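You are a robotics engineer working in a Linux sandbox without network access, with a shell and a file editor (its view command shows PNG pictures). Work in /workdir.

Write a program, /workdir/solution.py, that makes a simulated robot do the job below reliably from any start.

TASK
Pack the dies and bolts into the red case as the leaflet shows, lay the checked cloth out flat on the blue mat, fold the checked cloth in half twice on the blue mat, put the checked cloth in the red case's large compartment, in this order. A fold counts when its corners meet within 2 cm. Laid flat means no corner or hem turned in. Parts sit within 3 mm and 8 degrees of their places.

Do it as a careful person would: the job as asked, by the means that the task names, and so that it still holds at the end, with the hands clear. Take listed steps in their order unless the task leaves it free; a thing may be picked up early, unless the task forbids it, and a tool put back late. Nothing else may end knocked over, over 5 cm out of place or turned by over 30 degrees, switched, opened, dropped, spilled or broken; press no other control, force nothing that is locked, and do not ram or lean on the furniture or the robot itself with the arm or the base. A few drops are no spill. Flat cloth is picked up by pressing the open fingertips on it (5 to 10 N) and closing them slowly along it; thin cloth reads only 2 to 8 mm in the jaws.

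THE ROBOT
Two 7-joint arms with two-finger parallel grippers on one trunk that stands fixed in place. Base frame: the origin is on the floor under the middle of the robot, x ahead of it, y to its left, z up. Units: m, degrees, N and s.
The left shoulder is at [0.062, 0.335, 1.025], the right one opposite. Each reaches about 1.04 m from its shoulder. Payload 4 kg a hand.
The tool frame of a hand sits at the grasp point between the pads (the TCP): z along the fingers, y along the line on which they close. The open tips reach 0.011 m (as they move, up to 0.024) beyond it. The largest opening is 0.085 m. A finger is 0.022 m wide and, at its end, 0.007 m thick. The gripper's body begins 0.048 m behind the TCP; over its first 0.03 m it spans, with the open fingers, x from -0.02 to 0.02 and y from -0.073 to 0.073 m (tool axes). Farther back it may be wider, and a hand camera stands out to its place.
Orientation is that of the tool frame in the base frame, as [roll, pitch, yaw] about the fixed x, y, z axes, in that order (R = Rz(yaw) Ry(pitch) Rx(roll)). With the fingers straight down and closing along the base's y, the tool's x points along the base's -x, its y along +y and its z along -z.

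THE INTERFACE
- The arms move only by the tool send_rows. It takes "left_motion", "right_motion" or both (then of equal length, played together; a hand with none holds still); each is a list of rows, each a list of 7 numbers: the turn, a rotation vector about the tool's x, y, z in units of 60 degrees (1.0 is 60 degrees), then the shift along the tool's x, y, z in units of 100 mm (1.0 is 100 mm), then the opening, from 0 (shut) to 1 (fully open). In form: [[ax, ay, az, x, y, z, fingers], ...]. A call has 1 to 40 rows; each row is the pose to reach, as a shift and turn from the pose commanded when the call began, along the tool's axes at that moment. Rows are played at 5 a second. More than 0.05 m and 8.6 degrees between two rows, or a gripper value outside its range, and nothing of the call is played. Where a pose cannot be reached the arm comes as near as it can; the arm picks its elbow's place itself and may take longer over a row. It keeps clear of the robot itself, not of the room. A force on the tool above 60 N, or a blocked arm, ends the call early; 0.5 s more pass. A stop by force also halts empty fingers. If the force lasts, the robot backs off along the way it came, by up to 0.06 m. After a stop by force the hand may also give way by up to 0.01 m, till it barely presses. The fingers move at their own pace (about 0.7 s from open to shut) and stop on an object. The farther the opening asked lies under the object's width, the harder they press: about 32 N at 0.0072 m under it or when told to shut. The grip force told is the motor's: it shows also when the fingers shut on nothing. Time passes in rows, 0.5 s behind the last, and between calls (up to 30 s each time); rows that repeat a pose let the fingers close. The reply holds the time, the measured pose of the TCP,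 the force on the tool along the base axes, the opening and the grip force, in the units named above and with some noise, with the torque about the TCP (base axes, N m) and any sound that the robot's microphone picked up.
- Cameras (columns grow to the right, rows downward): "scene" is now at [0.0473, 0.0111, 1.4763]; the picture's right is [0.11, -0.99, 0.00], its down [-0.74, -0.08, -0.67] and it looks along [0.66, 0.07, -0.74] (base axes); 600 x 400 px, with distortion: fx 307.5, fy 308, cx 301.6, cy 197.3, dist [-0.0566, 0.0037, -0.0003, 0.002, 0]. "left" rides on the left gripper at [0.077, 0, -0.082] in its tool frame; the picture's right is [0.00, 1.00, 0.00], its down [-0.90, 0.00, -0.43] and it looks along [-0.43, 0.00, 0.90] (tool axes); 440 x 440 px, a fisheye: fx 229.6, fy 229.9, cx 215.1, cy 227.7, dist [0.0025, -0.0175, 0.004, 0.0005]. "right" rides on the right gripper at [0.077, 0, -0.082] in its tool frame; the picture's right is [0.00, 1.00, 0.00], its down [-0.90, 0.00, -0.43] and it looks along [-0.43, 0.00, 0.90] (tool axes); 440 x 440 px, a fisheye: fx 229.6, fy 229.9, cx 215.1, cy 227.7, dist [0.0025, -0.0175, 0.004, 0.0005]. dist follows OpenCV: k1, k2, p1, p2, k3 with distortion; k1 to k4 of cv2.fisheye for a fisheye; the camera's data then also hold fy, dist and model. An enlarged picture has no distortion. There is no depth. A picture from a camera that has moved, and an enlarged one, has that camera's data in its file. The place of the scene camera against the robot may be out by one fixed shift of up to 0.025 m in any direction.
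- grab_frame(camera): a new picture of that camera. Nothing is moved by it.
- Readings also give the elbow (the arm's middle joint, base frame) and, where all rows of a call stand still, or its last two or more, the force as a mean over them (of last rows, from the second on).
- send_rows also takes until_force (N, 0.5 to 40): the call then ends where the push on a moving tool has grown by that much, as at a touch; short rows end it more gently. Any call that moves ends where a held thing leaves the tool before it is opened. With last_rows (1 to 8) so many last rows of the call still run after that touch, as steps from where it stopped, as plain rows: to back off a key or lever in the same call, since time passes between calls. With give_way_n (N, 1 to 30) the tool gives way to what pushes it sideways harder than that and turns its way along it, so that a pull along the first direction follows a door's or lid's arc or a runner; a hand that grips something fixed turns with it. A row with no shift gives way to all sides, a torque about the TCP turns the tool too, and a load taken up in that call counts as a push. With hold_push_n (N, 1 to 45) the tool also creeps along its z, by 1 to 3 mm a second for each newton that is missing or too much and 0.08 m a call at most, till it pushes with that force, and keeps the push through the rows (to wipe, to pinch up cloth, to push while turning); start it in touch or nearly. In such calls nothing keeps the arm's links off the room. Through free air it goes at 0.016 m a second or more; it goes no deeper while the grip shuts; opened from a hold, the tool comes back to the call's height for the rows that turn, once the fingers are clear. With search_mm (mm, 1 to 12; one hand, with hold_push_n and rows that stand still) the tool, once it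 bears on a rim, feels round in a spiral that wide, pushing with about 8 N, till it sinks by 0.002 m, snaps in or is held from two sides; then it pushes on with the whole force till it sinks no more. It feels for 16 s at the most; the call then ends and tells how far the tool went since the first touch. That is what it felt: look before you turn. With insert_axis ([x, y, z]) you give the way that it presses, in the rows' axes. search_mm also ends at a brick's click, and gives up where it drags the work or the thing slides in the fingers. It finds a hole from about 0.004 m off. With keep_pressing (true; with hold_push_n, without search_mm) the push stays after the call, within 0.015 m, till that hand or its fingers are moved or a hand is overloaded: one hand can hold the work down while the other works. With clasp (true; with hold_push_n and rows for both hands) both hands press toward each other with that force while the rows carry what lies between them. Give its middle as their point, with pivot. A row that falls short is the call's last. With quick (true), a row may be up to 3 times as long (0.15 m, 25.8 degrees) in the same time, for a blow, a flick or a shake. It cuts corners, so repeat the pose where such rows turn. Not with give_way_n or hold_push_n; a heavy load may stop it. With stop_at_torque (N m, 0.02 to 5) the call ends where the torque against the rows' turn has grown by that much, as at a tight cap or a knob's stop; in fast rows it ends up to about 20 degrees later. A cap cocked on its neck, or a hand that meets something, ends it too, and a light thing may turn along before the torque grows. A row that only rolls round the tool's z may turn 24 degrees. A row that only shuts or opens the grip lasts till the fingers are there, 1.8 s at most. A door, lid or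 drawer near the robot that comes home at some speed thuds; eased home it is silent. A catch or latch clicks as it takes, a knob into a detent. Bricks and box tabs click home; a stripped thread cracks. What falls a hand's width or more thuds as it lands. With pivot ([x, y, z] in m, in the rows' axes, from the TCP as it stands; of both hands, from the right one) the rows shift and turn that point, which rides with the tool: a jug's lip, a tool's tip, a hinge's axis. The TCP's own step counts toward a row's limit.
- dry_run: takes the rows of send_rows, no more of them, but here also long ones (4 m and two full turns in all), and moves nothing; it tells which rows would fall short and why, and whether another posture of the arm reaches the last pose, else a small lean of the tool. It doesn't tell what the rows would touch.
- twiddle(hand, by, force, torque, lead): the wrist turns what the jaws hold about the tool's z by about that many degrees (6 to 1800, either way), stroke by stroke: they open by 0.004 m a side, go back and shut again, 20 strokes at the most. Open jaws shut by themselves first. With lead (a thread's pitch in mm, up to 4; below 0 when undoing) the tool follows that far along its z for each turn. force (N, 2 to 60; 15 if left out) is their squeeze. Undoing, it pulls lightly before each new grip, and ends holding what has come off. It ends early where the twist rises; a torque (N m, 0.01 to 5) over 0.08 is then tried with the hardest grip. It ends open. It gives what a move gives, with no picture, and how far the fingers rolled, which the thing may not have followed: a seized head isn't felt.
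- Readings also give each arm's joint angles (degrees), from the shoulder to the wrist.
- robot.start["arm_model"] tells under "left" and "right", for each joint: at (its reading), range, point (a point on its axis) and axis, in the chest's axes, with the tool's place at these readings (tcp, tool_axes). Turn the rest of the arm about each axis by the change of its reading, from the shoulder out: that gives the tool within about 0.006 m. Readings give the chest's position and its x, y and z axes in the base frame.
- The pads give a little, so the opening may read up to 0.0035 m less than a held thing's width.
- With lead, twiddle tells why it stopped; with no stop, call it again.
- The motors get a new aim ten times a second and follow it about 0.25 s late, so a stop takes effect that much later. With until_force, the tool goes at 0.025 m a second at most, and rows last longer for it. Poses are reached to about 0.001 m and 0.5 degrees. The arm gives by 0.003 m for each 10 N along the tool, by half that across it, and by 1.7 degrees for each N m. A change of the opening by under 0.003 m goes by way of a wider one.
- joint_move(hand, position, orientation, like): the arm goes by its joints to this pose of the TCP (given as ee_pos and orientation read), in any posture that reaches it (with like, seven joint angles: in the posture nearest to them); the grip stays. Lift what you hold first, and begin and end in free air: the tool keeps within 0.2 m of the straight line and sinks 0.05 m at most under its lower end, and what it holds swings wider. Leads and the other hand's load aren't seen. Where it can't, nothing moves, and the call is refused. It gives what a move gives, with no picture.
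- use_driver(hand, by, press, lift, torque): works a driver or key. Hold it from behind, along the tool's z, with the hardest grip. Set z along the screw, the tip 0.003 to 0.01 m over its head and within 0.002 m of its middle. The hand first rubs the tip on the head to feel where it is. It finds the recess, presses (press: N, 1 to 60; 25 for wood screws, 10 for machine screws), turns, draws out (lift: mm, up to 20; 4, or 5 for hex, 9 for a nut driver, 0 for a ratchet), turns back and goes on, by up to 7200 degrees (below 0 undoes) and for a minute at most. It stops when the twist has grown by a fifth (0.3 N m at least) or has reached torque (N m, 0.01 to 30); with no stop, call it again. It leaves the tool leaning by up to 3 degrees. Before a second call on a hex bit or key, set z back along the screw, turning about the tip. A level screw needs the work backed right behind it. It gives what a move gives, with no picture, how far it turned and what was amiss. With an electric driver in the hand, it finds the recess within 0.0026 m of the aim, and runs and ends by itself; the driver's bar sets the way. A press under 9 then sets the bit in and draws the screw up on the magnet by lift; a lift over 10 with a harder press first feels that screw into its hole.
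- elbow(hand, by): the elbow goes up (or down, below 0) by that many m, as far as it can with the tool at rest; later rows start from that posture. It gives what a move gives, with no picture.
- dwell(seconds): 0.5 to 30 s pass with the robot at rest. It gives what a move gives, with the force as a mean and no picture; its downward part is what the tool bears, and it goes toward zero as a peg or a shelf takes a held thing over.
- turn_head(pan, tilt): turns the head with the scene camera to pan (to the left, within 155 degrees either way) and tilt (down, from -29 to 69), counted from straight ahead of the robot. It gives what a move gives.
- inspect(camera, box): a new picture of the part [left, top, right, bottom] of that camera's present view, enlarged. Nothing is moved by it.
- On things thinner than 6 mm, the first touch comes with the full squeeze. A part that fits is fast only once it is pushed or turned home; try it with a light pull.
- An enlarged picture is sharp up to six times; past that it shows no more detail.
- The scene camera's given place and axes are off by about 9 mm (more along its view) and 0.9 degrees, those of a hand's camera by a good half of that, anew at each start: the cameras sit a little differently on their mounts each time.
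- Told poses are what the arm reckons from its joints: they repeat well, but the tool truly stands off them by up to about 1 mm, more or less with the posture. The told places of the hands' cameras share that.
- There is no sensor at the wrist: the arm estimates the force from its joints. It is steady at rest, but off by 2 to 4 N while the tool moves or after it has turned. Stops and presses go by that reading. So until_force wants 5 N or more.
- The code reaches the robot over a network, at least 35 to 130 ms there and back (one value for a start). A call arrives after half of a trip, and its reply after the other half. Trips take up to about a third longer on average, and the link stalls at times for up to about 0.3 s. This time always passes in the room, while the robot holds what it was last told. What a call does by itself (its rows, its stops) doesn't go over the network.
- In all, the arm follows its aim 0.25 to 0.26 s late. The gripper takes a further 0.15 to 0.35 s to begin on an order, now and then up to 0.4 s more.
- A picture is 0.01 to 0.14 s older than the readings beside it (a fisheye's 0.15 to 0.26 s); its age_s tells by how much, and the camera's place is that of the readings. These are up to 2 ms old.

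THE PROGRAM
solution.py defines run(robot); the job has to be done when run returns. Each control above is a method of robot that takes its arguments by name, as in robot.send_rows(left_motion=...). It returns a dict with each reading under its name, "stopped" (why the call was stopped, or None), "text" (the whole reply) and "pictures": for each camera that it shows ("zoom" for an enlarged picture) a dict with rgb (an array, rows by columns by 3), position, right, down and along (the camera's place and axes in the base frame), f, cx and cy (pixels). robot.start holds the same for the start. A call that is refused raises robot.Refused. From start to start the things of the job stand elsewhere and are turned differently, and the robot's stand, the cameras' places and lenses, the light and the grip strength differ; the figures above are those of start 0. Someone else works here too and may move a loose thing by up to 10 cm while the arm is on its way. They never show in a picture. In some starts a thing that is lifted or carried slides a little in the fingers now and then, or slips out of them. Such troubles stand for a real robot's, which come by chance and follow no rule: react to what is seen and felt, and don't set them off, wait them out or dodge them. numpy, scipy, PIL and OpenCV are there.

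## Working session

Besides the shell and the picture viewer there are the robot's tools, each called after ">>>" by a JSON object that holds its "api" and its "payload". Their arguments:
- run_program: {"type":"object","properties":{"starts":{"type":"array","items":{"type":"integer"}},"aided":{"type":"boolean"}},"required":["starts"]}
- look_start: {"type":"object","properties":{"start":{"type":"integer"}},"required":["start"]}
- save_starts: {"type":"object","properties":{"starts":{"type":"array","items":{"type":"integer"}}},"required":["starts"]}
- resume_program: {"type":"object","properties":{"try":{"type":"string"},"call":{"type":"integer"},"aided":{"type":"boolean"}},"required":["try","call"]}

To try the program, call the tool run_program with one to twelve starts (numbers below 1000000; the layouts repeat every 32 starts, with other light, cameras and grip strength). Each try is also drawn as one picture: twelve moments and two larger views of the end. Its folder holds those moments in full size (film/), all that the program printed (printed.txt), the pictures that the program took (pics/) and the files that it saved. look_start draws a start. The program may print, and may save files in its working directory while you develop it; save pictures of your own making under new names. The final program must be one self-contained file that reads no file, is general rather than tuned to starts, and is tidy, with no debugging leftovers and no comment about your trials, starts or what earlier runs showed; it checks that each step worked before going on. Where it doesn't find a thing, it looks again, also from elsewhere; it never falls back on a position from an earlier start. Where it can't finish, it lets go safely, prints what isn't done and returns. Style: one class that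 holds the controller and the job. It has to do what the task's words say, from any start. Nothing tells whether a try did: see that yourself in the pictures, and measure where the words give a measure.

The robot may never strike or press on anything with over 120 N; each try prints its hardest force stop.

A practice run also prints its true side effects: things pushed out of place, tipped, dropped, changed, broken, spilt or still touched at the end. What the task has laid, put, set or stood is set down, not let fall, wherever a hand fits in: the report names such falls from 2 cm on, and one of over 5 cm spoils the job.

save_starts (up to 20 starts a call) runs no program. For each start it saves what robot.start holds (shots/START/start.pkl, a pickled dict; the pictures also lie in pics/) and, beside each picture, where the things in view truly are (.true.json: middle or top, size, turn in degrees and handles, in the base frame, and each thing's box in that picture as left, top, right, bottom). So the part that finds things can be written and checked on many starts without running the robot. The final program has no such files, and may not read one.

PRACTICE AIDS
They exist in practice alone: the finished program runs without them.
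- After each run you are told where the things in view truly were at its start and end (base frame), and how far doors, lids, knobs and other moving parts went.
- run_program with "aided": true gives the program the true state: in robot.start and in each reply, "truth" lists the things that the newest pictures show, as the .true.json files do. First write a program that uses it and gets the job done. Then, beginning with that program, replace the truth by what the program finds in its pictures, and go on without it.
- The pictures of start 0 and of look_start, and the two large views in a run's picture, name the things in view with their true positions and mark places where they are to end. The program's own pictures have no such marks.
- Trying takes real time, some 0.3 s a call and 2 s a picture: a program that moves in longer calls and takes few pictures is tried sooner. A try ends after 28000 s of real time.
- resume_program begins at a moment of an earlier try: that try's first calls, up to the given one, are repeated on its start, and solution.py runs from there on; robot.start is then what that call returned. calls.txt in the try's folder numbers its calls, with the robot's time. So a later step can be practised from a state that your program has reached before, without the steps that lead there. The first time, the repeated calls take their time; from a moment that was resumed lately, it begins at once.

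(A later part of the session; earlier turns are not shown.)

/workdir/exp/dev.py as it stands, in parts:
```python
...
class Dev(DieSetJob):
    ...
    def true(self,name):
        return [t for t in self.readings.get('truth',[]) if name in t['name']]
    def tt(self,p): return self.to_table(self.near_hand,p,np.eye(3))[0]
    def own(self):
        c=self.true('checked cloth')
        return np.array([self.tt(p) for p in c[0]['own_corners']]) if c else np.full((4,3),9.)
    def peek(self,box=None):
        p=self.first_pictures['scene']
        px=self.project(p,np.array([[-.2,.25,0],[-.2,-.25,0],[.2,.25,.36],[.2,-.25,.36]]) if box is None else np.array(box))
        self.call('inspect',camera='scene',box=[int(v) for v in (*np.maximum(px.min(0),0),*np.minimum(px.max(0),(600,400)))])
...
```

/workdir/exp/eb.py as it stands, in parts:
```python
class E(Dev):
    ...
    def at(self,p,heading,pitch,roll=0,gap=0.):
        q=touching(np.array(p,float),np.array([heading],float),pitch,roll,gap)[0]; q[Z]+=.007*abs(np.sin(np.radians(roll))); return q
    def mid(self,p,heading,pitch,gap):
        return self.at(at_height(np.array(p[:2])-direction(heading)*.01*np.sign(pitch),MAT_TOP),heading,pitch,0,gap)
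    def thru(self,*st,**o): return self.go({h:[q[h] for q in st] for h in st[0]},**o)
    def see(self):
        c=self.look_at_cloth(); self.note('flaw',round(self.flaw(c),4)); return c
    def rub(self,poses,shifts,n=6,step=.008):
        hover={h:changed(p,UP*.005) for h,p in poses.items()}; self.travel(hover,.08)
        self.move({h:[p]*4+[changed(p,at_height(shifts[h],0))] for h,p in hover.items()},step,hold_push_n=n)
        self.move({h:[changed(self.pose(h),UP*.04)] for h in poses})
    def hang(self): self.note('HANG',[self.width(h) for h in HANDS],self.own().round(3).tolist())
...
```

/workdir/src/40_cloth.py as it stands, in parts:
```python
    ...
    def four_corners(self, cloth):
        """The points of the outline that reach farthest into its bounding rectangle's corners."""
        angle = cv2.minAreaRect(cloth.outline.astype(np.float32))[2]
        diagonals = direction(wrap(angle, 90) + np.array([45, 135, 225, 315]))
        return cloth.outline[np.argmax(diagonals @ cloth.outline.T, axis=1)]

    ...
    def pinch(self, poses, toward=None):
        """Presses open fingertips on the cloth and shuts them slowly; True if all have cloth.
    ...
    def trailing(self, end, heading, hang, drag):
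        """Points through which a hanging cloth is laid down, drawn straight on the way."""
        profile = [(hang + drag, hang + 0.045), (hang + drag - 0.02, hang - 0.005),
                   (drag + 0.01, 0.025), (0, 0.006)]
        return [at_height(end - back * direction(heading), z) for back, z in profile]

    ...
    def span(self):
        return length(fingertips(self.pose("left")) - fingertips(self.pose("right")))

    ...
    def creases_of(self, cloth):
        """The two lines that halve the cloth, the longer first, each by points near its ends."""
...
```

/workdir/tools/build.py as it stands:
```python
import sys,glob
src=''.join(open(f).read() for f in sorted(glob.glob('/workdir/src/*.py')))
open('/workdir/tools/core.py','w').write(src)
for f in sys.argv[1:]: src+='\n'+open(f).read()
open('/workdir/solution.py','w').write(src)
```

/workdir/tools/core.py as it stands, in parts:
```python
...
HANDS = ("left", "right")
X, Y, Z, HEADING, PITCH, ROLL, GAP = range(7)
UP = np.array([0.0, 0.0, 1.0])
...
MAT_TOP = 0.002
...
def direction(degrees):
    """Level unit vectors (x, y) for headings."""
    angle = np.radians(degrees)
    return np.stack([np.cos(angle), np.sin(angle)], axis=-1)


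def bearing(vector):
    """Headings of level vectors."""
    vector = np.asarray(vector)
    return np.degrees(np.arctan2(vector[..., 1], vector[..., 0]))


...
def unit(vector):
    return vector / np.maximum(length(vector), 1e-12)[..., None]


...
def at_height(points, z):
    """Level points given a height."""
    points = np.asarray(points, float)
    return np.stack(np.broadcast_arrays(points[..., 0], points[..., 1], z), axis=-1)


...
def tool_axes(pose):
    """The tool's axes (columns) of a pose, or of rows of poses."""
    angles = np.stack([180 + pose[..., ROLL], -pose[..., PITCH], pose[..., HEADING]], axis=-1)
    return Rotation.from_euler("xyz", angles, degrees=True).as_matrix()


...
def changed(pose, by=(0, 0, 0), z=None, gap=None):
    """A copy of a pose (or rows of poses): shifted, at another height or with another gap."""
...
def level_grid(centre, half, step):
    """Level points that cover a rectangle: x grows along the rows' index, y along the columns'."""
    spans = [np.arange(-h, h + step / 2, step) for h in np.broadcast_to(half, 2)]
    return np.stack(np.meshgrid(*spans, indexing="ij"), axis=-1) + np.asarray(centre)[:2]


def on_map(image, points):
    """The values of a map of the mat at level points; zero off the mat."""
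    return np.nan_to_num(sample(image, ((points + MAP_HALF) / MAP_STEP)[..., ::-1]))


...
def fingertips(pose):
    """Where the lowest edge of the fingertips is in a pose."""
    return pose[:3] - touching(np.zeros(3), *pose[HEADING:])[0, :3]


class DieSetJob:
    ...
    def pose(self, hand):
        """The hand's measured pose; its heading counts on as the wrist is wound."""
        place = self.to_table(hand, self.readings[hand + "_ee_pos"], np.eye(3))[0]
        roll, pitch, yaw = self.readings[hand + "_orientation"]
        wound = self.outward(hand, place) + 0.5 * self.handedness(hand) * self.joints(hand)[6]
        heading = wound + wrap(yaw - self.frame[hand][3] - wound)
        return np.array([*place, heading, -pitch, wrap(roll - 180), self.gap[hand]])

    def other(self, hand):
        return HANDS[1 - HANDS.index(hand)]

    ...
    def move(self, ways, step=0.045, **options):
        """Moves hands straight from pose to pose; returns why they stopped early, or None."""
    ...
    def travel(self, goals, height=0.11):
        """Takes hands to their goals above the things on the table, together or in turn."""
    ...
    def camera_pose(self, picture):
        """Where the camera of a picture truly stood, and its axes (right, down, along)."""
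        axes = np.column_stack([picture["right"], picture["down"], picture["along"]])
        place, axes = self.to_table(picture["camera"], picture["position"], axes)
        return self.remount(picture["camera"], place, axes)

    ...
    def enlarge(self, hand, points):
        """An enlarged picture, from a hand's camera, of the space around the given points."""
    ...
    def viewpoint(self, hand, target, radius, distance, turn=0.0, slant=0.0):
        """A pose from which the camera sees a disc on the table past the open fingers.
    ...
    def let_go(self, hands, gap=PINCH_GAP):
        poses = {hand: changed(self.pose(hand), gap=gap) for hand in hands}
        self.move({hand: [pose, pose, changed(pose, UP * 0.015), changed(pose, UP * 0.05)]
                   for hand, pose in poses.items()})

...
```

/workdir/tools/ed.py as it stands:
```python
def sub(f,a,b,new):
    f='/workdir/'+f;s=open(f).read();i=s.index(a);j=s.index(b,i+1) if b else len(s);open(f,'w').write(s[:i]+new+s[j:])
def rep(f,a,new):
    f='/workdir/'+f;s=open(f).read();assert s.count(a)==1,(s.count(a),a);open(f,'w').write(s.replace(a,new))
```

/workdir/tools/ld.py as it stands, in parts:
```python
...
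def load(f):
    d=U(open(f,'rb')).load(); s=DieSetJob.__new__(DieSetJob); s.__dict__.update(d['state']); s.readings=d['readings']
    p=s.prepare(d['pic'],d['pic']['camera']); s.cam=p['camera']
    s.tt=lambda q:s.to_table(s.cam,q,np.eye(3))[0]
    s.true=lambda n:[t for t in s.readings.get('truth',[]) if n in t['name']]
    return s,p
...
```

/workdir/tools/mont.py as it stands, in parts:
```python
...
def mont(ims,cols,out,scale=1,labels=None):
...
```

View /workdir/view/a.png

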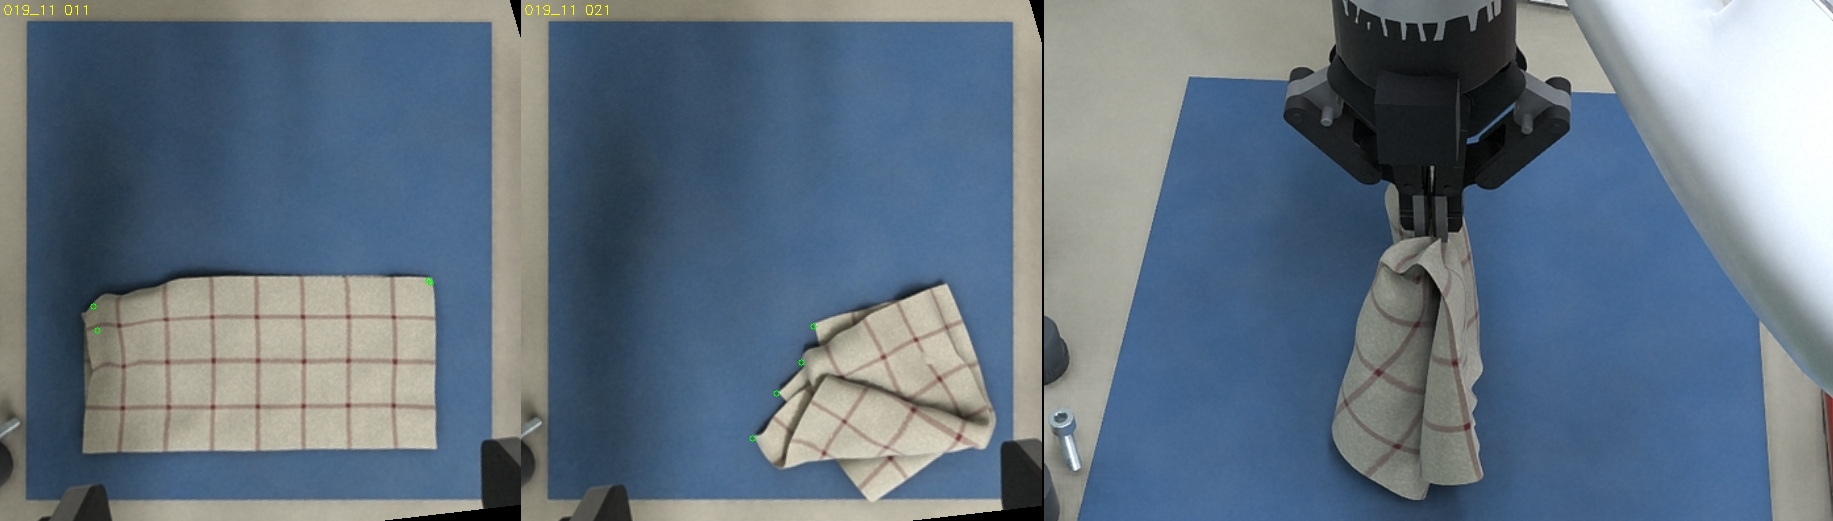

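```bash
cd /workdir; sed -n '/FOLD 75/,$p' runs/016*/log.txt | sed -n 2,6p | cut -c1-300; sed -n '/FOLD/,$p' runs/017*/log.txt | grep -A1 hold_push | tail -2 | cut -c1-300; cut -c1-220 runs/013*/log.txt | head -8; cat exp/e8.py; grep -A1 hold_push runs/012*/log.txt runs/014*/log.txt| cut -c1-260; grep -n "def go" -A22 exp/e7.py; python3 -c "import mujoco" 
```

```text
[48 315s 322r]   send_rows {'left_motion': 17, 'right_motion': 17} l[-0.0079  0.0025  0.031  -3.1244 11.8     0.2     0.04  ] F[0.9, -0.4, -0.6] w0.04 g0.1 r[-0.1336  0.0115  0.0298 -3.3256 42.      0.2     0.04  ] F[0.3, 1.5, 3.6] w0.04 g0.0  
[49 323s 350r]   send_rows {'left_motion': 10, 'right_motion': 10, 'hold_push_n': 8} l[-0.0045 -0.0021  0.0306 -3.5244 12.3    -0.9     0.    ] F[0.3, -3.1, 7.7] w0.0052 g2.5 r[-0.1311  0.0112  0.0307 -3.5256 42.2     0.4     0.    ] F[-1.4, 2.5, 9.5] w0.006 g2.9  
[50 325s 355r]   send_rows {'left_motion': 2, 'right_motion': 2} l[-0.0051  0.0022  0.0336 -3.6244 12.1    -0.2     0.    ] F[1.0, -0.1, -0.4] w0.0024 g22.9 r[-0.1309  0.0079  0.0368 -3.0256 41.9    -0.4     0.    ] F[-1.0, 0.0, -0.2] w0.002 g22.4  
[51 327s 364r]   send_rows {'left_motion': 6, 'right_motion': 6} l[-0.0079  0.0023  0.1909 -3.1244 11.9     0.1     0.    ] F[0.7, 0.6, -0.6] w0.0024 g22.7 r[-0.1313  0.0095  0.1886 -3.1256 47.9    -0.3     0.    ] F[-1.4, 0.5, 0.1] w0.002 g22.6  
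[52 327s 365r]   inspect {'camera': 'scene', 'box': [191, 42, 399, 263]}
[52 387s 390r]   send_rows {'left_motion': 10, 'right_motion': 10, 'hold_push_n': 8} l[-0.1156  0.0003  0.0272 -0.4609 18.9     0.2     0.    ] F[1.9, 0.5, 8.9] w0.002 g28.9 r[ -0.0165  -0.0017   0.0308  -0.807  -17.5      0.       0.    ] F[-0.5, -1.2, 9.2] w0.0017 g30.0  {'stops so far': '1, the h
[53 388s 395r]   send_rows {'left_motion': 2, 'right_motion': 2} l[-0.119  -0.0018  0.0296 -0.5609 18.3     0.      0.    ] F[-1.2, -2.7, -0.1] w0.002 g28.9 r[ -0.0172  -0.002    0.0388  -0.907  -17.8      0.       0.    ] F[1.3, -0.2, 0.7] w0.0017 g29.6  {'stops so far': '1, the hardest at 60 N'}
[1 242s 3r]   send_rows {'left_motion': 8} l[-0.0242 -0.0006  0.03    0.214  10.      0.1     0.04  ] F[1.1, 0.0, -0.6] w0.0396 g0.0  
[2 250s 36r]   send_rows {'left_motion': 10, 'hold_push_n': 8} l[-0.0206 -0.003   0.0302 -0.286  10.3     0.      0.    ] F[0.4, 1.4, 8.6] w0.0029 g11.3  
[3 253s 50r]   send_rows {'left_motion': 11} l[-0.026   0.12    0.1769  0.214   9.7     0.      0.    ] F[1.0, -0.1, -0.6] w0.0024 g11.3  
[4 253s 51r]   inspect {'camera': 'scene', 'box': [231, 68, 400, 246]}
[4 253s 51r] OWN 0.0024 [[-0.091, 0.122, 0.041], [-0.079, 0.08, 0.034], [-0.083, 0.098, 0.032], [-0.069, 0.112, 0.026]]
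[5 256s 65r]   send_rows {'left_motion': 11} l[-0.0239 -0.08    0.0332 -0.186  10.2     0.3     0.    ] F[1.3, 0.5, 2.1] w0.0031 g13.8  
[6 258s 72r]   send_rows {'left_motion': 4} l[-0.0235 -0.079   0.0815 -0.186   9.7     0.2     0.032 ] F[0.9, -0.8, -1.4] w0.0324 g0.0  
[7 260s 74r]   send_rows {'left_motion': 8, 'right_motion': 8} l[ -0.0575   0.0252   0.2649 -23.486   11.4      0.       0.085 ] F[0.9, -0.1, -0.8] w0.0852 g0.1 r[-0.2592 -0.5123  0.2005  0.2086 -0.2    -0.2     0.085 ] 
FROM='012_start7'
def go(s):
    h='left'; g=.04; x=-.028
    def pin(h,P,n=8):
        g=P[GAP]; s.travel({h:changed(P,UP*.004)},.05)
        s.move({h:[changed(P,UP*(.004+tip_reach(k*g)-tip_reach(g)),gap=k*g) for k in (1,1,1,1,*np.linspace(1,0,int(g/.008)),0)]},hold_push_n=n)
    pin(h,s.at(h,(x,-.002,.003),0,g,10))
    s.move({h:[s.at(h,(x,0,.17),0,0,10),s.at(h,(x,.12,.16),0,0,10)]},step=.03)
    s.peek(); s.note('OWN',s.width(h),s.own().round(3).tolist())
    s.move({h:[s.at(h,(x,y,z),0,0,10) for y,z in((.09,.115),(-.02,.03),(-.08,.007))]},step=.025)
    s.let_go([h]); s.look_at_cloth()
    h='right'; c=s.tt(s.true('checked cloth')[0]['centre'])
    s.travel({'left':s.rest['left']})
    pin(h,s.at(h,(c[0],c[1],.004),0,.04,12))
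    s.move({h:[s.at(h,(c[0],c[1],.12),0,0,12)]},step=.03)
    s.peek(); s.note('OWN',s.width(h),s.own().round(3).tolist())
    s.move({h:[s.at(h,(-.068,-.305,z),0,0,0) for z in (.12,.012)]},step=.03)
    s.let_go([h]); s.travel({h:s.rest[h]})
    s.peek([[-.2,-.2,0],[-.2,-.42,0],[.1,-.2,.05],[.1,-.42,.05]]); s.note('OWN',s.true('checked cloth'))
runs/012_start7/log.txt:[2 226s 14r]   send_rows {'left_motion': 8, 'right_motion': 8, 'hold_push_n': 7} l[ -0.0167   0.1174   0.0306 -89.986   15.1     -0.2      0.    ] F[-2.9, -1.1, 8.6] w0.0019 g23.5 r[-0.0207 -0.0956  0.0314 90.2086 14.9     0.      0.   
runs/012_start7/log.txt-[3 228s 17r]   send_rows {'left_motion': 3, 'right_motion': 3} l[ -0.0178   0.1178   0.045  -89.886   15.1     -0.3      0.    ] F[1.6, -0.4, -0.7] w0.0019 g23.3 r[-0.0207 -0.097   0.0474 90.1086 14.9     0.1     0.    ] F[-2.2, 0.1, -1
--
runs/012_start7/log.txt:[11 246s 64r]   send_rows {'left_motion': 10, 'hold_push_n': 7} l[-0.023  -0.0032  0.0307 -0.086  12.5    -0.4     0.    ] F[1.3, -1.6, 7.3] w0.0024 g23.7  
runs/012_start7/log.txt-[12 247s 68r]   send_rows {'left_motion': 2} l[-0.0249 -0.0002  0.0424 -0.086  11.9     0.      0.    ] F[1.2, -0.4, -1.1] w0.0024 g23.2  
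--
runs/012_start7/log.txt:[15 255s 97r]   send_rows {'left_motion': 7, 'hold_push_n': 5} l[-0.0263 -0.001   0.0285 -0.186  12.3    -0.1     0.04  ] F[-0.8, 0.8, 3.8] w0.0403 g0.2  
runs/012_start7/log.txt-[16 256s 100r]   send_rows {'left_motion': 1} l[-0.0261 -0.0005  0.0555 -0.086  12.3     0.      0.04  ] F[1.9, -1.1, -0.7] w0.0403 g0.0  
--
runs/012_start7/log.txt:[18 268s 143r]   send_rows {'left_motion': 14, 'hold_push_n': 10} l[-0.0269 -0.0021  0.029   0.014   0.8     0.      0.    ] F[0.6, -1.1, 10.1] w0.0065 g6.5  
runs/012_start7/log.txt-[19 269s 149r]   send_rows {'left_motion': 2} l[-0.0296 -0.0004  0.0403  0.014  -0.      0.1     0.    ] F[-0.6, -0.6, -0.6] w0.0024 g36.3  
--
runs/012_start7/log.txt:[22 273s 167r]   send_rows {'left_motion': 9, 'hold_push_n': 5} l[-0.0321 -0.0011  0.0235 -0.486  -0.2    -0.2     0.06  ] F[-1.2, -0.3, 4.6] w0.0607 g0.3  
runs/012_start7/log.txt-[23 274s 169r]   send_rows {'left_motion': 1} l[-0.0324 -0.0007  0.0501 -0.486  -0.2    -0.3     0.06  ] F[0.8, -0.4, -0.3] w0.0605 g0.1  
--
runs/012_start7/log.txt:[25 286s 218r]   send_rows {'left_motion': 18, 'hold_push_n': 10} l[-0.0188  0.0001  0.0303 -0.286  10.4     0.1     0.    ] F[0.3, 1.6, 11.3] w0.0072 g7.2  
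runs/012_start7/log.txt-[26 287s 223r]   send_rows {'left_motion': 2} l[-0.0216  0.0005  0.0411 -0.386   9.9     0.2     0.    ] F[1.4, -0.4, -0.7] w0.0029 g36.2  
--
runs/012_start7/log.txt:[29 296s 251r]   send_rows {'left_motion': 11, 'hold_push_n': 5} l[-0.0259 -0.0006  0.017   0.114   9.7     0.      0.085 ] F[-1.1, -0.6, 3.6] w0.0857 g0.5  
runs/012_start7/log.txt-[30 297s 254r]   send_rows {'left_motion': 1} l[-0.0261 -0.0009  0.0451  0.114   9.7     0.1     0.085 ] F[0.0, -0.7, -1.1] w0.0852 g0.0  
--
runs/014_start7/log.txt:[3 270s 22r]   send_rows {'right_motion': 8, 'hold_push_n': 7} r[-0.0157 -0.0682  0.0319 -0.4914 10.4     4.1     0.    ] F[1.1, -4.8, 6.2] w0.0055 g25.9  
runs/014_start7/log.txt-[4 271s 26r]   send_rows {'right_motion': 2} r[-0.0176 -0.0663  0.0345 -0.3914 10.1     4.2     0.    ] F[1.1, -0.1, 1.3] w0.0029 g14.2  
2:def go(s):
3-    C=s.own(); a,b=(C[3]+C[0])/2,(C[2]+C[1])/2; g=.036; a[0]-=.008
4-    assert s.pinch({'left':s.at('left',(a[0],a[1]-.016,.002),-90,g,15),'right':s.at('right',(b[0],b[1]+.016,.002),90,g,15)})
5-    sp=.228
6-    s.thru(s.two(-.05,.17,sp,90,15),s.two(-.17,.16,sp,90,15),step=.03)
7-    s.peek(); s.note('OWN',s.own().round(3).tolist())
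8-    s.thru(s.two(-.14,.115,sp,90,15),s.two(-.03,.025,sp,90,15),s.two(.03,.005,sp,90,15),step=.025)
9-    s.let_go(HANDS)
10-    s.look_at_cloth()
11-    for g,n,p,y in ((.04,7,12,.0),(.06,10,0,.0),(.085,10,10,0)):
12-        P=s.at('left',(-.03,y,.003),0,g,p)
13-        s.travel({'left':changed(P,UP*.004)},.05)
14-        s.move({'left':[changed(P,UP*(.004+tip_reach(k*g)-tip_reach(g)),gap=k*g) for k in (1,1,1,*np.linspace(1,0,int(g/.006)),0)]},hold_push_n=n)
15-        s.move({'left':[changed(s.pose('left'),UP*.02)]*2})
16-        s.peek(); s.note('RES',g,n,p,s.width('left'),s.own().round(3).tolist())
17-        s.move({'left':[changed(P,UP*(.004+tip_reach(0)-tip_reach(g)),gap=0)]})
18-        s.move({'left':[changed(P,UP*(.004+tip_reach(k*g)-tip_reach(g)),gap=k*g) for k in (0,0,*np.linspace(0,1,int(g/.01)),1)]},hold_push_n=5)
19-        s.move({'left':[changed(s.pose('left'),UP*.03)]})
20-    s.look_at_cloth()
```

```bash
cd /workdir && cat > /tmp/e.py <<'E'
import sys; sys.path.insert(0,'tools')
from ed import *
sub('src/40_cloth.py','        profile = [(hang + drag','        return [at_height(end - back','''        profile = [(hang + drag + 0.04, hang + 0.04), (hang + drag + 0.035, hang + 0.012),
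                   (hang + drag - 0.035, hang - 0.018), (drag, 0.025), (0, 0.007)]
''')
E
python3 /tmp/e.py
cat > exp/f1.py <<'E'
def fold1(s,c,gap=.03,roll=0,sg=1,end=-.02):
    cr=[k for k in s.creases_of(c) if abs(k[0,1]-k[1,1])>.15][0]; L,R=sorted(cr,key=lambda p:-p[1]); b=bearing(L-R)
    P={'left':s.at((*L,MAT_TOP),b-180,12,0,gap),'right':s.at((*R,MAT_TOP),b,12,0,gap)}
    s.pinch(P); sp=s.span()-.002; m=(L+R)/2
    two=lambda x,z,r:{'left':s.at((x,sp/2,z),-90,8,r),'right':s.at((x,-sp/2,z),90,8,-r)}
    s.thru(two(m[0],.16,10),step=.025); s.hang()
    s.thru(*[two(q[0],q[2]+.002,r) for q,r in zip(s.trailing(np.array([end,0]),90-90*sg,.12,.03),(0,0,0,roll,roll))],step=.025); s.hang()
    P={h:changed(s.pose(h),gap=.014) for h in HANDS}
    s.move({h:[changed(p,(.005*sg,0,0))]*3+[changed(p,(.03*sg,0,.002)),changed(p,(.03*sg,0,.04))] for h,p in P.items()},.012)
    return s.see()
def fold2(s,c,gap=.034,back=.014,inset=.005,mp=12,mi=.009):
    K=s.four_corners(c); a,b=(K[1]+K[2])/2,(K[0]+K[3])/2; u=unit(b-a); hd=bearing(u)
    line=a+np.linspace(-.2,1.2,500)[:,None]*(b-a); a,b=line[on_map(c.depth,line)>.0005][[0,-1]]
    if back: s.rub({'right':s.at((*(a+u*.008),MAT_TOP+.002),hd,40,0,gap)},{'right':u*back},n=4,step=.005); s.see()
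    s.pinch({'right':s.at((*(a+u*inset),MAT_TOP),hd,40,0,gap),'left':s.at((*(b-u*mi),MAT_TOP+.002),hd,mp,0,gap)})
    sp=s.span()-.002; m=(a+b)/2
    two=lambda y,z,r=0:{'left':s.at((m[0]+sp/2,y,z),0,mp,r),'right':s.at((m[0]-sp/2,y,z),0,36,r)}
    s.thru(two(m[1],.16),step=.02); s.hang(); s.peek([[-.15,.15,0],[-.15,-.15,0],[0,.15,.2],[0,-.15,.2]])
    s.thru(*[two(q[1],q[2]+.003) for q in s.trailing(np.array([0,-.06]),-90,.12,.03)],step=.025); s.hang()
    P={h:changed(s.pose(h),gap=.016) for h in HANDS}
    s.move({h:[changed(p,(0,-.005,0))]*3+[changed(p,(0,-.03,.002)),changed(p,(0,-.03,.04))] for h,p in P.items()},.012)
    return s.see()
E
cat > exp/e13.py <<'E'
FROM='018_start11'
def go(s):
    c=fold1(s,s.see()); fold2(s,c)
E
python3 tools/build.py exp/dev.py exp/eb.py exp/f1.py exp/e13.py
cat > tools/cv.py <<'E'
# cv.py cols scale run:idx,idx run:idx ...  top views of cloth pictures with true corners; run:N+ = all pictures from N on
import sys; from ld import *
ims=[];lab=[]
cols=int(sys.argv[1]); sc=float(sys.argv[2])
for a in sys.argv[3:]:
    r,_,ix=a.partition(':'); d=glob.glob(f'/workdir/runs/{r.split("_")[0]}_start{r.split("_")[1]}')[0]
    fs=[f for f in sorted(glob.glob(d+'/p*.pkl')) if int(f[-7:-4])>=int(ix[:-1])] if ix.endswith('+') else [f'{d}/p{int(i):03d}.pkl' for i in ix.split(',')]
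    for f in fs:
        s,p=load(f)
        if s.cam=='scene' or s.camera_pose(p)[0][2]<.17:
            im=bgr(p); k=400*sc/max(im.shape); im=cv2.resize(im,None,fx=k,fy=k,interpolation=cv2.INTER_AREA)
        else:
            pl,ax=s.camera_pose(p); cy=-.25 if (pl-ax[:,2]*pl[2]/ax[2,2])[1]<-.2 else 0
            im=top(s,p,(0,cy),half=.2,step=.001/sc)
            for t in s.true('checked cloth'):
                for q in t['own_corners']:
                    q=s.tt(q); cv2.circle(im,(int((.2+cy-q[1])*1000*sc),int((.2-q[0])*1000*sc)),3,(0,255,0),1)
        ims.append(im); lab.append(r+' '+f[-7:-4])
mont(ims,cols,'/workdir/view/a.png',1,lab)
E
cat > tools/cl.sh <<'E'
#!/bin/bash
# cloth summary + montage of newest run: cl.sh cols scale firstpic
cd /workdir; r=$(ls runs | sort | tail -1); n=${r%%_*}; st=${r##*start}
python3 tools/cs.py $n; grep -E "HANG|CLOTH" runs/$r/log.txt | tail -n +2 | sed 's/0\././g;s/, /,/g' | cut -c1-200
cd tools; python3 cv.py ${1:-4} ${2:-1} ${n}_$st:${3:-3}+; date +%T
E
```

```text
(no output)
```

>>> {"api": "resume_program", "payload": {"try": "018_start11", "call": 78, "aided": true}}

```text
start 11: the program ran to its end; ended at 295 s after 24 calls; force stops 0; side effects: none; picture: runs/020_start11/film.png
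truly, at the start (base frame, m): small socket die middle [0.759, 0.432, 0.751], turned 167.0 degrees; small spigot die middle [0.715, 0.318, 0.751], turned -101.0 degrees; medium socket die middle [0.543, 0.463, 0.752], turned 179.0 degrees; medium spigot die middle [0.541, 0.344, 0.752], turned -79.0 degrees; large socket die middle [0.539, 0.271, 0.753], turned -141.0 degrees; large spigot die middle [0.64, 0.285, 0.753], turned 165.0 degrees; die bolt middle [0.626, 0.083, 0.763], turned -18.0 degrees; die bolt middle [0.594, 0.374, 0.761], turned 136.0 degrees; checked cloth middle [0.849, 0.332, 0.757], its own corners [[0.819, 0.419, 0.747], [0.884, 0.385, 0.744], [0.815, 0.215, 0.743], [0.767, 0.356, 0.741]], 25% lying open; blue mat top [0.697, 0.06, 0.742], turned -90.0 degrees; red case's large compartment top [0.629, -0.245, 0.744], turned -90.0 degrees
truly, at the end (base frame, m): small socket die middle [0.759, 0.432, 0.751], turned 167.0 degrees; small spigot die middle [0.715, 0.318, 0.751], turned -101.0 degrees; medium socket die middle [0.543, 0.463, 0.752], turned 179.0 degrees; medium spigot die middle [0.541, 0.344, 0.752], turned -79.0 degrees; large socket die middle [0.539, 0.271, 0.753], turned -141.0 degrees; large spigot die middle [0.64, 0.285, 0.753], turned 165.0 degrees; die bolt middle [0.572, 0.249, 0.761], turned 1.0 degrees; die bolt middle [0.594, 0.374, 0.761], turned 136.0 degrees; checked cloth middle [0.681, 0.072, 0.748], its own corners [[0.679, 0.147, 0.743], [0.681, 0.133, 0.743], [0.661, 0.147, 0.754], [0.677, 0.155, 0.761]], 27% lying open; blue mat top [0.697, 0.06, 0.742], turned -90.0 degrees; red case's large compartment top [0.629, -0.245, 0.744], turned -90.0 degrees; red die case middle [0.692, -0.245, 0.752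], turned -90.0 degrees
```

```bash
cd /workdir; tools/cl.sh 4 1
```

```text
020_start11 |#2 0.99 f10 w2.0/2.0 |#10 0.51 f138 w34.0 |#15 0.5 f138 w4.8/0.0 |#24 0.27 f199 [24 295s 179r
[6 246s 44r] HANG [.002,.002] [[.029,-.129,.041],[.026,-.131,.043],[.022,.133,.043],[.022,.13,.05]]
[7 251s 64r] HANG [.002,.002] [[-.139,-.129,.005],[-.138,-.131,.012],[-.137,.131,.016],[-.13,.133,.016]]
[10 258s 76r] CLOTH .0354 [[-.135,-.13,.005],[-.134,-.132,.012],[-.136,.13,.016],[-.129,.132,.016]] (.51,.755)
[15 268s 94r] CLOTH .0344 [[-.135,-.13,.005],[-.133,-.13,.012],[-.136,.127,.015],[-.13,.13,.015]] (.5,.756)
[19 284s 145r] HANG [.0036,.0] [[-.02,-.032,.005],[-.023,-.043,.005],[-.042,.02,.005],[-.025,.013,.005]]
[21 289s 166r] HANG [.004,.0] [[-.019,.091,.005],[-.018,.076,.005],[-.038,.092,.014],[-.023,.1,.022]]
[24 295s 179r] CLOTH .0182 [[-.02,.088,.005],[-.018,.074,.005],[-.038,.088,.016],[-.022,.096,.023]] (.27,.768)
04:14:53
```

View /workdir/view/a.png

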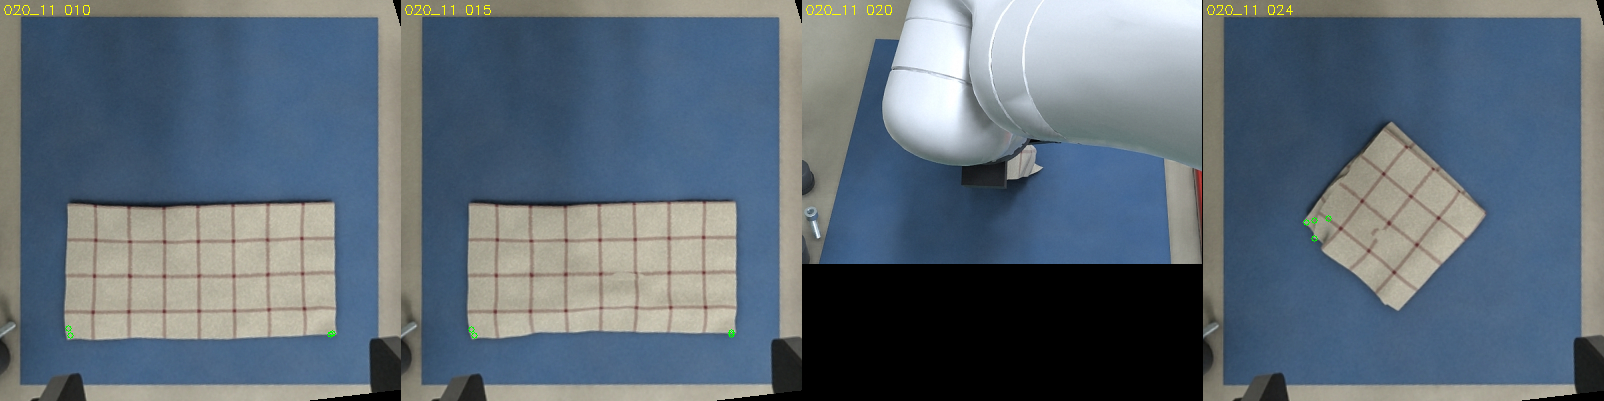

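```bash
cd /workdir && grep CLOTH runs/018*/log.txt | cut -c1-200; cat >> exp/f1.py <<'E'
def sweep_off(s,hands,hd,gap=.016,far=.03):
    P={h:changed(s.pose(h),gap=gap) for h in hands}; d=at_height(direction(hd),0)
    s.move({h:[changed(p,d*.005)]*3+[changed(p,d*far+UP*.002),changed(p,d*far+UP*.04)] for h,p in P.items()},.012)
def edge(c,a,b):
    line=a+np.linspace(-.2,1.2,500)[:,None]*(b-a); return line[on_map(c.depth,line)>.0005][[0,-1]]
def apex(s,c,gap=.034,mi=.009,mp=12,hd=-45,h='left',hang=.178):
    K=s.four_corners(c); a,b=edge(c,(K[1]+K[2])/2,(K[0]+K[3])/2); u=unit(b-a)
    s.pinch({h:s.at((*(b-u*mi),MAT_TOP+.002),bearing(u),mp,0,gap)})
    s.thru({h:s.at((*(a+b)/2,hang+.035),bearing(u),0)},step=.02); s.hang()
    T=s.trailing(np.array([-.068,-.03])+.088*direction(hd),hd,hang,.04)
    s.thru({h:s.at(T[0],hd+90,0)},step=.02); s.hang(); s.peek([[-.2,.25,0],[-.2,0,0],[0,.25,.25],[0,0,.25]])
    s.thru(*[{h:s.at(q+UP*.003,hd+90,0)} for q in T[1:]],step=.025); s.hang()
    sweep_off(s,[h],hd); return s.see()
def pat(s,c):
    p=s.own()[:,:2].mean(0); u=unit(p-c.outline.mean(0))
    s.rub({'left':s.mid(p-u*.004,0,0,0.004)},{'left':u*.001},n=3); return s.see()
def stow(s,c,gap=.03,mi=.009,mp=12):
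    K=s.four_corners(c); a,b=edge(c,(K[0]+K[1])/2,(K[2]+K[3])/2); u=unit(b-a); h='right'
    s.travel({'left':s.rest['left']})
    s.pinch({h:s.at((*(b-u*mi),MAT_TOP+.006),bearing(u),mp,0,gap)})
    s.move({h:[s.at(p,-90,0) for p in((-.068,-.14,.025),(-.068,-.19,.05),(-.068,-.28,.05),(-.068,-.35,.035),(-.068,-.366,.014))]},step=.025); s.hang()
    s.let_go([h])
    s.travel({h:s.viewpoint(h,np.array([-.068,-.305]),.1,.25)})
    s.enlarge(h,at_height(level_grid((-.068,-.305),.12,.04),0)); s.hang()
E
cat > exp/e13.py <<'E'
FROM='020_start11'
def go(s):
    c=apex(s,s.see()); c=pat(s,c); stow(s,c)
E
python3 tools/build.py exp/dev.py exp/eb.py exp/f1.py exp/e13.py; sed -n 86,89p runs/020*/calls.txt
```

```text
[2 183s 2r] CLOTH 0.0607 [[0.103, -0.115, 0.005], [-0.144, -0.106, 0.005], [-0.102, 0.144, 0.005], [0.096, 0.145, 0.005]] (0.87, 0.759)
[11 206s 61r] CLOTH 0.0652 [[0.152, -0.12, 0.005], [-0.106, -0.121, 0.012], [-0.094, 0.14, 0.011], [0.156, 0.105, 0.005]] (0.94, 0.759)
[16 217s 79r] CLOTH 0.0685 [[0.131, -0.128, 0.005], [-0.131, -0.122, 0.012], [-0.121, 0.141, 0.01], [0.137, 0.126, 0.005]] (0.99, 0.753)
[21 228s 98r] CLOTH 0.0684 [[0.149, -0.129, 0.005], [-0.111, -0.121, 0.012], [-0.101, 0.14, 0.01], [0.157, 0.134, 0.005]] (0.99, 0.751)
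86 253.9 s send_rows
87 257.9 s send_rows
88 258.0 s inspect
89 261.9 s send_rows
```

>>> {"api": "resume_program", "payload": {"try": "020_start11", "call": 87, "aided": true}}

```text
start 11: the program ran to its end; ended at 322 s after 25 calls; force stops 0; side effects: none; picture: runs/021_start11/film.png
truly, at the start (base frame, m): small socket die middle [0.759, 0.432, 0.751], turned 167.0 degrees; small spigot die middle [0.715, 0.318, 0.751], turned -101.0 degrees; medium socket die middle [0.543, 0.463, 0.752], turned 179.0 degrees; medium spigot die middle [0.541, 0.344, 0.752], turned -79.0 degrees; large socket die middle [0.539, 0.271, 0.753], turned -141.0 degrees; large spigot die middle [0.64, 0.285, 0.753], turned 165.0 degrees; die bolt middle [0.626, 0.083, 0.763], turned -18.0 degrees; die bolt middle [0.594, 0.374, 0.761], turned 136.0 degrees; checked cloth middle [0.849, 0.332, 0.757], its own corners [[0.819, 0.419, 0.747], [0.884, 0.385, 0.744], [0.815, 0.215, 0.743], [0.767, 0.356, 0.741]], 25% lying open; blue mat top [0.697, 0.06, 0.742], turned -90.0 degrees; red case's large compartment top [0.629, -0.245, 0.744], turned -90.0 degrees
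truly, at the end (base frame, m): small socket die middle [0.759, 0.432, 0.751], turned 167.0 degrees; small spigot die middle [0.715, 0.318, 0.751], turned -101.0 degrees; medium socket die middle [0.543, 0.463, 0.752], turned 179.0 degrees; medium spigot die middle [0.541, 0.344, 0.752], turned -79.0 degrees; large socket die middle [0.539, 0.271, 0.753], turned -141.0 degrees; large spigot die middle [0.64, 0.285, 0.753], turned 165.0 degrees; die bolt middle [0.572, 0.249, 0.761], turned 1.0 degrees; die bolt middle [0.594, 0.374, 0.761], turned 136.0 degrees; checked cloth middle [0.627, -0.231, 0.749], its own corners [[0.577, -0.156, 0.758], [0.571, -0.167, 0.745], [0.551, -0.207, 0.745], [0.594, -0.17, 0.76]], 27% lying open; blue mat top [0.697, 0.06, 0.742], turned -90.0 degrees; red case's large compartment top [0.629, -0.245, 0.744], turned -90.0 degrees; red die case middle [0.692, -0.245, 0.752], turned -90.0 degrees
```

```bash
cd /workdir; tools/cl.sh 4 1
```

```text
021_start11 |#2 0.51 f138 w5.6 |#12 0.25 f183 w4.4 |#17 0.25 f201 w7.2 [25 322s 206r
[6 275s 49r] HANG [.002,.0852] [[-.135,-.022,.06],[-.134,-.029,.063],[-.124,.013,.062],[-.112,-.004,.06]]
[7 277s 58r] HANG [.002,.0852] [[-.22,.04,.064],[-.212,.031,.067],[-.234,.063,.068],[-.214,.065,.065]]
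[9 282s 79r] HANG [.002,.0852] [[-.151,-.036,.005],[-.148,-.056,.005],[-.167,-.037,.015],[-.141,-.038,.021]]
[12 287s 95r] CLOTH .0225 [[-.15,-.038,.005],[-.147,-.058,.005],[-.166,-.04,.015],[-.14,-.04,.022]] (.25,.765)
[17 296s 114r] CLOTH .0176 [[-.15,-.038,.005],[-.148,-.058,.005],[-.168,-.039,.009],[-.143,-.039,.012]] (.25,.765)
[22 316s 193r] HANG [.0848,.0016] [[-.123,-.214,.021],[-.129,-.225,.007],[-.148,-.266,.007],[-.106,-.229,.023]]
[25 322s 206r] HANG [.0848,.0848] [[-.123,-.214,.02],[-.129,-.225,.007],[-.149,-.265,.007],[-.106,-.229,.022]]
04:21:00
```

View /workdir/view/a.png

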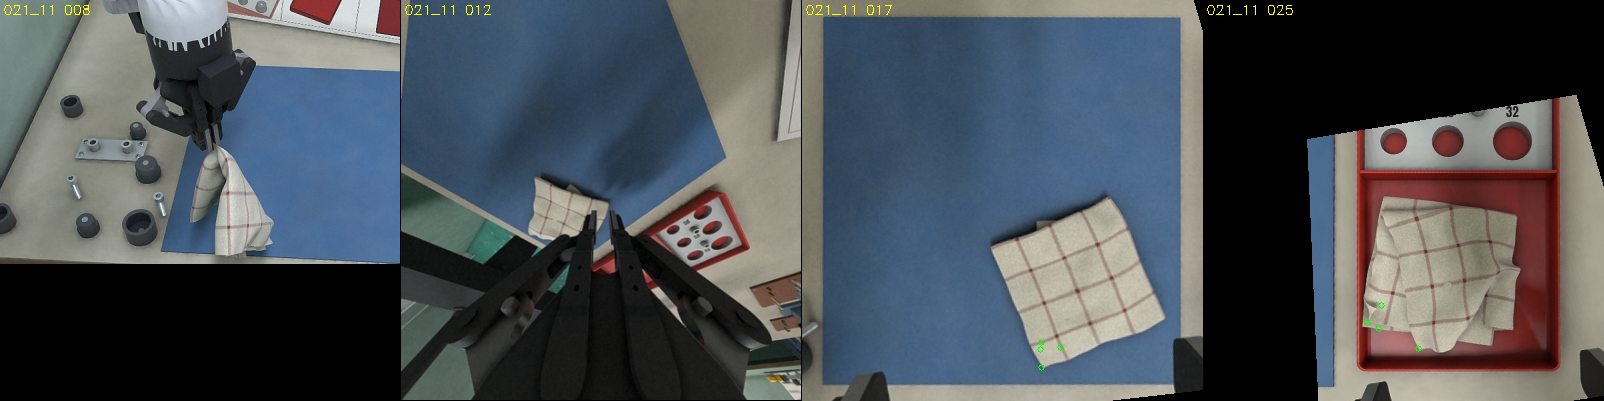

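```bash
cd /workdir && grep -E "^\[(10|11) " runs/021*/log.txt | cut -c1-420
cat > exp/e13.py <<'E'
FROM='020_start11'
def pin(s,h,P,n,rate=.006):
    g=P[GAP]; Q=changed(P,-tool_axes(P)[:,2]*.005); s.travel({h:Q},.06)
    s.move({h:[changed(Q,gap=k*g) for k in (1,1,1,1,1,*np.linspace(1,0,int(g/rate)),0,0)]},hold_push_n=n)
def unpin(s,h,P):
    s.move({h:[changed(P,UP*.004,gap=0)]},.015)
    s.move({h:[changed(P,UP*.004,gap=k*P[GAP]) for k in (0,0,0,.25,.5,.75,1,1)]},hold_push_n=5); s.move({h:[changed(s.pose(h),UP*.03)]})
def go(s):
    c=s.see(); K=s.four_corners(c)
    for h,k,sg,n,pt,col in (('left',1,-1,25,12,2),('right',2,1,25,35,2),('left',1,-1,8,12,1),('right',2,1,8,35,1)):
        o=s.other(h); s.travel({o:s.rest[o]})
        P=s.at((K[k][0]+.006,K[k][1]+sg*.0222*col,MAT_TOP+.002),0,pt,0,.044 if col==2 else .054); pin(s,h,P,n)
        s.move({h:[changed(s.pose(h),UP*.05)]*2},.015); s.hang(); p=fingertips(s.pose(h)); s.peek([p+(.05,.07,0),p-(.05,.07,.05)])
        unpin(s,h,P)
    s.see()
E
python3 tools/build.py exp/dev.py exp/eb.py exp/f1.py exp/e13.py
```

```text
[10 283s 84r]   send_rows {'left_motion': 10} l[-0.0039 -0.0941  0.0326 45.0756  0.1     0.      0.016 ] F[-0.2, -1.8, -1.2] w0.016 g0.1  {'left hand out of reach, approached as far as the arm can': 'row 4 (row 4: joint 4 at its end (1 is at the shoulder); short by 0.01 m and 0.0 degrees)'}
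[11 287s 93r]   send_rows {'left_motion': 10, 'right_motion': 10} l[-0.0065 -0.0933  0.0803 45.0756  0.5    -0.4     0.085 ] F[-0.6, -0.8, -0.9] w0.016 g0.2 r[-0.2563 -0.5119  0.2     0.1744 -0.4     0.1     0.085 ] F[0.5, -1.3, -0.8] w0.0852 g0.0  {'left hand out of reach, approached as far as the arm can': 'row 2 (row 2: joint 4 at its end (1 is at the shoulder); short by 0.029 m and 0.0 degrees)'}
```

>>> {"api": "resume_program", "payload": {"try": "020_start11", "call": 87, "aided": true}}

```text
start 11: the program ran to its end; ended at 344 s after 36 calls; force stops 0; side effects: none; picture: runs/022_start11/film.png
truly, at the start (base frame, m): small socket die middle [0.759, 0.432, 0.751], turned 167.0 degrees; small spigot die middle [0.715, 0.318, 0.751], turned -101.0 degrees; medium socket die middle [0.543, 0.463, 0.752], turned 179.0 degrees; medium spigot die middle [0.541, 0.344, 0.752], turned -79.0 degrees; large socket die middle [0.539, 0.271, 0.753], turned -141.0 degrees; large spigot die middle [0.64, 0.285, 0.753], turned 165.0 degrees; die bolt middle [0.626, 0.083, 0.763], turned -18.0 degrees; die bolt middle [0.594, 0.374, 0.761], turned 136.0 degrees; checked cloth middle [0.849, 0.332, 0.757], its own corners [[0.819, 0.419, 0.747], [0.884, 0.385, 0.744], [0.815, 0.215, 0.743], [0.767, 0.356, 0.741]], 25% lying open; blue mat top [0.697, 0.06, 0.742], turned -90.0 degrees; red case's large compartment top [0.629, -0.245, 0.744], turned -90.0 degrees
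truly, at the end (base frame, m): small socket die middle [0.759, 0.432, 0.751], turned 167.0 degrees; small spigot die middle [0.715, 0.318, 0.751], turned -101.0 degrees; medium socket die middle [0.543, 0.463, 0.752], turned 179.0 degrees; medium spigot die middle [0.541, 0.344, 0.752], turned -79.0 degrees; large socket die middle [0.539, 0.271, 0.753], turned -141.0 degrees; large spigot die middle [0.64, 0.285, 0.753], turned 165.0 degrees; die bolt middle [0.572, 0.249, 0.761], turned 1.0 degrees; die bolt middle [0.594, 0.374, 0.761], turned 136.0 degrees; checked cloth middle [0.608, 0.055, 0.746], its own corners [[0.544, -0.065, 0.743], [0.555, -0.053, 0.748], [0.535, 0.165, 0.756], [0.561, 0.172, 0.757]], 47% lying open; blue mat top [0.697, 0.06, 0.742], turned -90.0 degrees; red case's large compartment top [0.629, -0.245, 0.744], turned -90.0 degrees; red die case middle [0.692, -0.245, 0.752], turned -90.0 degrees
```

```bash
cd /workdir; tools/cl.sh 5 .9
```

```text
022_start11 |#2 0.51 f138 w10.4 w44.0 w8.0 w44.4 w2.0 w54.4 w3.6 w55.2 |#36 0.47 f145 [36 343s 224r
[6 269s 27r] HANG [.01,.0852] [[-.143,-.114,.005],[-.148,-.107,.01],[-.139,.094,.024],[-.128,.116,.018]]
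[14 291s 84r] HANG [.0848,.0028] [[-.133,-.093,.041],[-.127,-.092,.049],[-.142,.118,.017],[-.132,.121,.018]]
[22 311s 135r] HANG [.002,.0852] [[-.149,-.113,.006],[-.142,-.11,.011],[-.14,.11,.07],[-.119,.11,.061]]
[30 334s 195r] HANG [.0852,.002] [[-.154,-.125,.005],[-.134,-.113,.066],[-.164,.108,.018],[-.139,.114,.019]]
[36 343s 224r] CLOTH .0335 [[-.156,-.123,.005],[-.145,-.111,.01],[-.164,.107,.018],[-.138,.114,.019]] (.47,.758)
04:26:34
```

View /workdir/view/a.png

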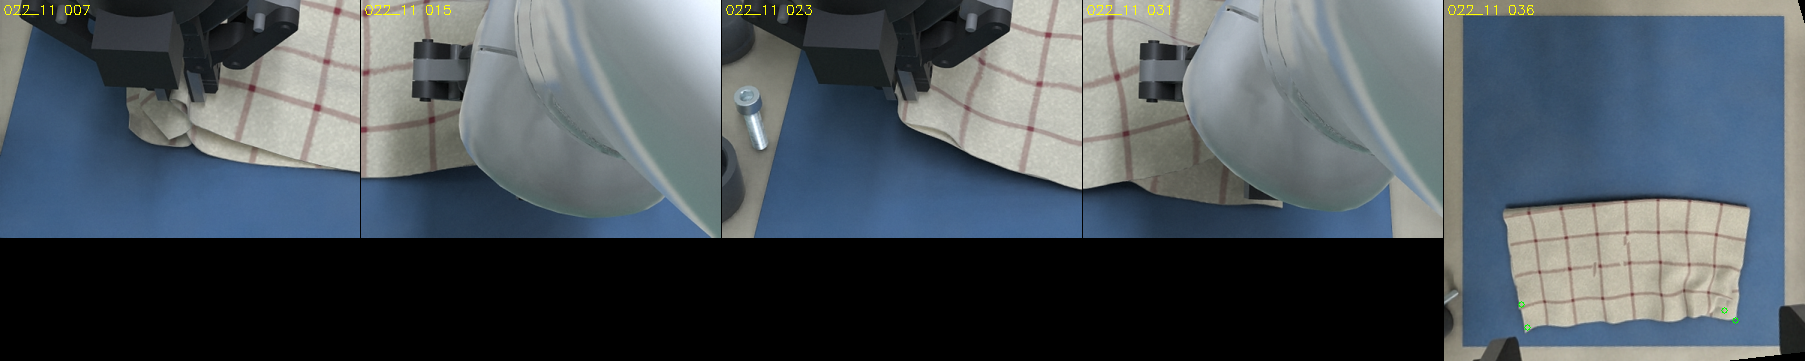

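```bash
cd /workdir && grep -E "^\[(4|5|6|12|13|14|20|21|22) .*send" runs/022*/log.txt | cut -c1-300
```

```text
[4 263s 7r]   send_rows {'left_motion': 9} l[-0.1266  0.0872  0.0326  0.0756 12.4    -0.1     0.044 ] F[0.1, -0.5, -0.1] w0.044 g0.0  
[5 268s 20r]   send_rows {'left_motion': 14, 'hold_push_n': 25} l[-0.1181  0.0849  0.0304  0.0756 12.7    -0.5     0.    ] F[-2.6, -0.1, 24.6] w0.0104 g19.6  
[6 269s 27r]   send_rows {'left_motion': 5} l[-0.122   0.0873  0.0645 -0.0244 11.9     0.      0.    ] F[-1.2, -1.8, -0.4] w0.01 g19.0  
[12 281s 51r]   send_rows {'right_motion': 14} r[-0.1303 -0.0908  0.0305 -0.1256 34.9    -0.3     0.044 ] F[0.9, -1.3, 0.7] w0.044 g0.4  
[13 290s 78r]   send_rows {'right_motion': 14, 'hold_push_n': 25} r[-0.1195 -0.0961  0.0315 -0.2256 36.1    -0.6     0.    ] F[-3.8, -9.8, 28.1] w0.008 g6.6  
[14 291s 84r]   send_rows {'right_motion': 5} r[-0.1214 -0.0912  0.066   0.1744 35.2     0.      0.    ] F[-0.6, -1.2, 0.7] w0.0028 g22.7  
[20 303s 109r]   send_rows {'left_motion': 9} l[-0.1264  0.1095  0.0307  0.1756 11.8     0.1     0.054 ] F[0.3, -0.5, -1.0] w0.054 g0.0  
[21 309s 129r]   send_rows {'left_motion': 16, 'hold_push_n': 8} l[-0.1223  0.1104  0.0311 -0.2244 12.4    -0.1     0.    ] F[1.4, 0.9, 8.5] w0.002 g22.6  
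[22 311s 135r]   send_rows {'left_motion': 5} l[-0.1254  0.1097  0.0751 -0.2244 11.9     0.      0.    ] F[-0.2, 0.2, -1.1] w0.002 g22.9  
```

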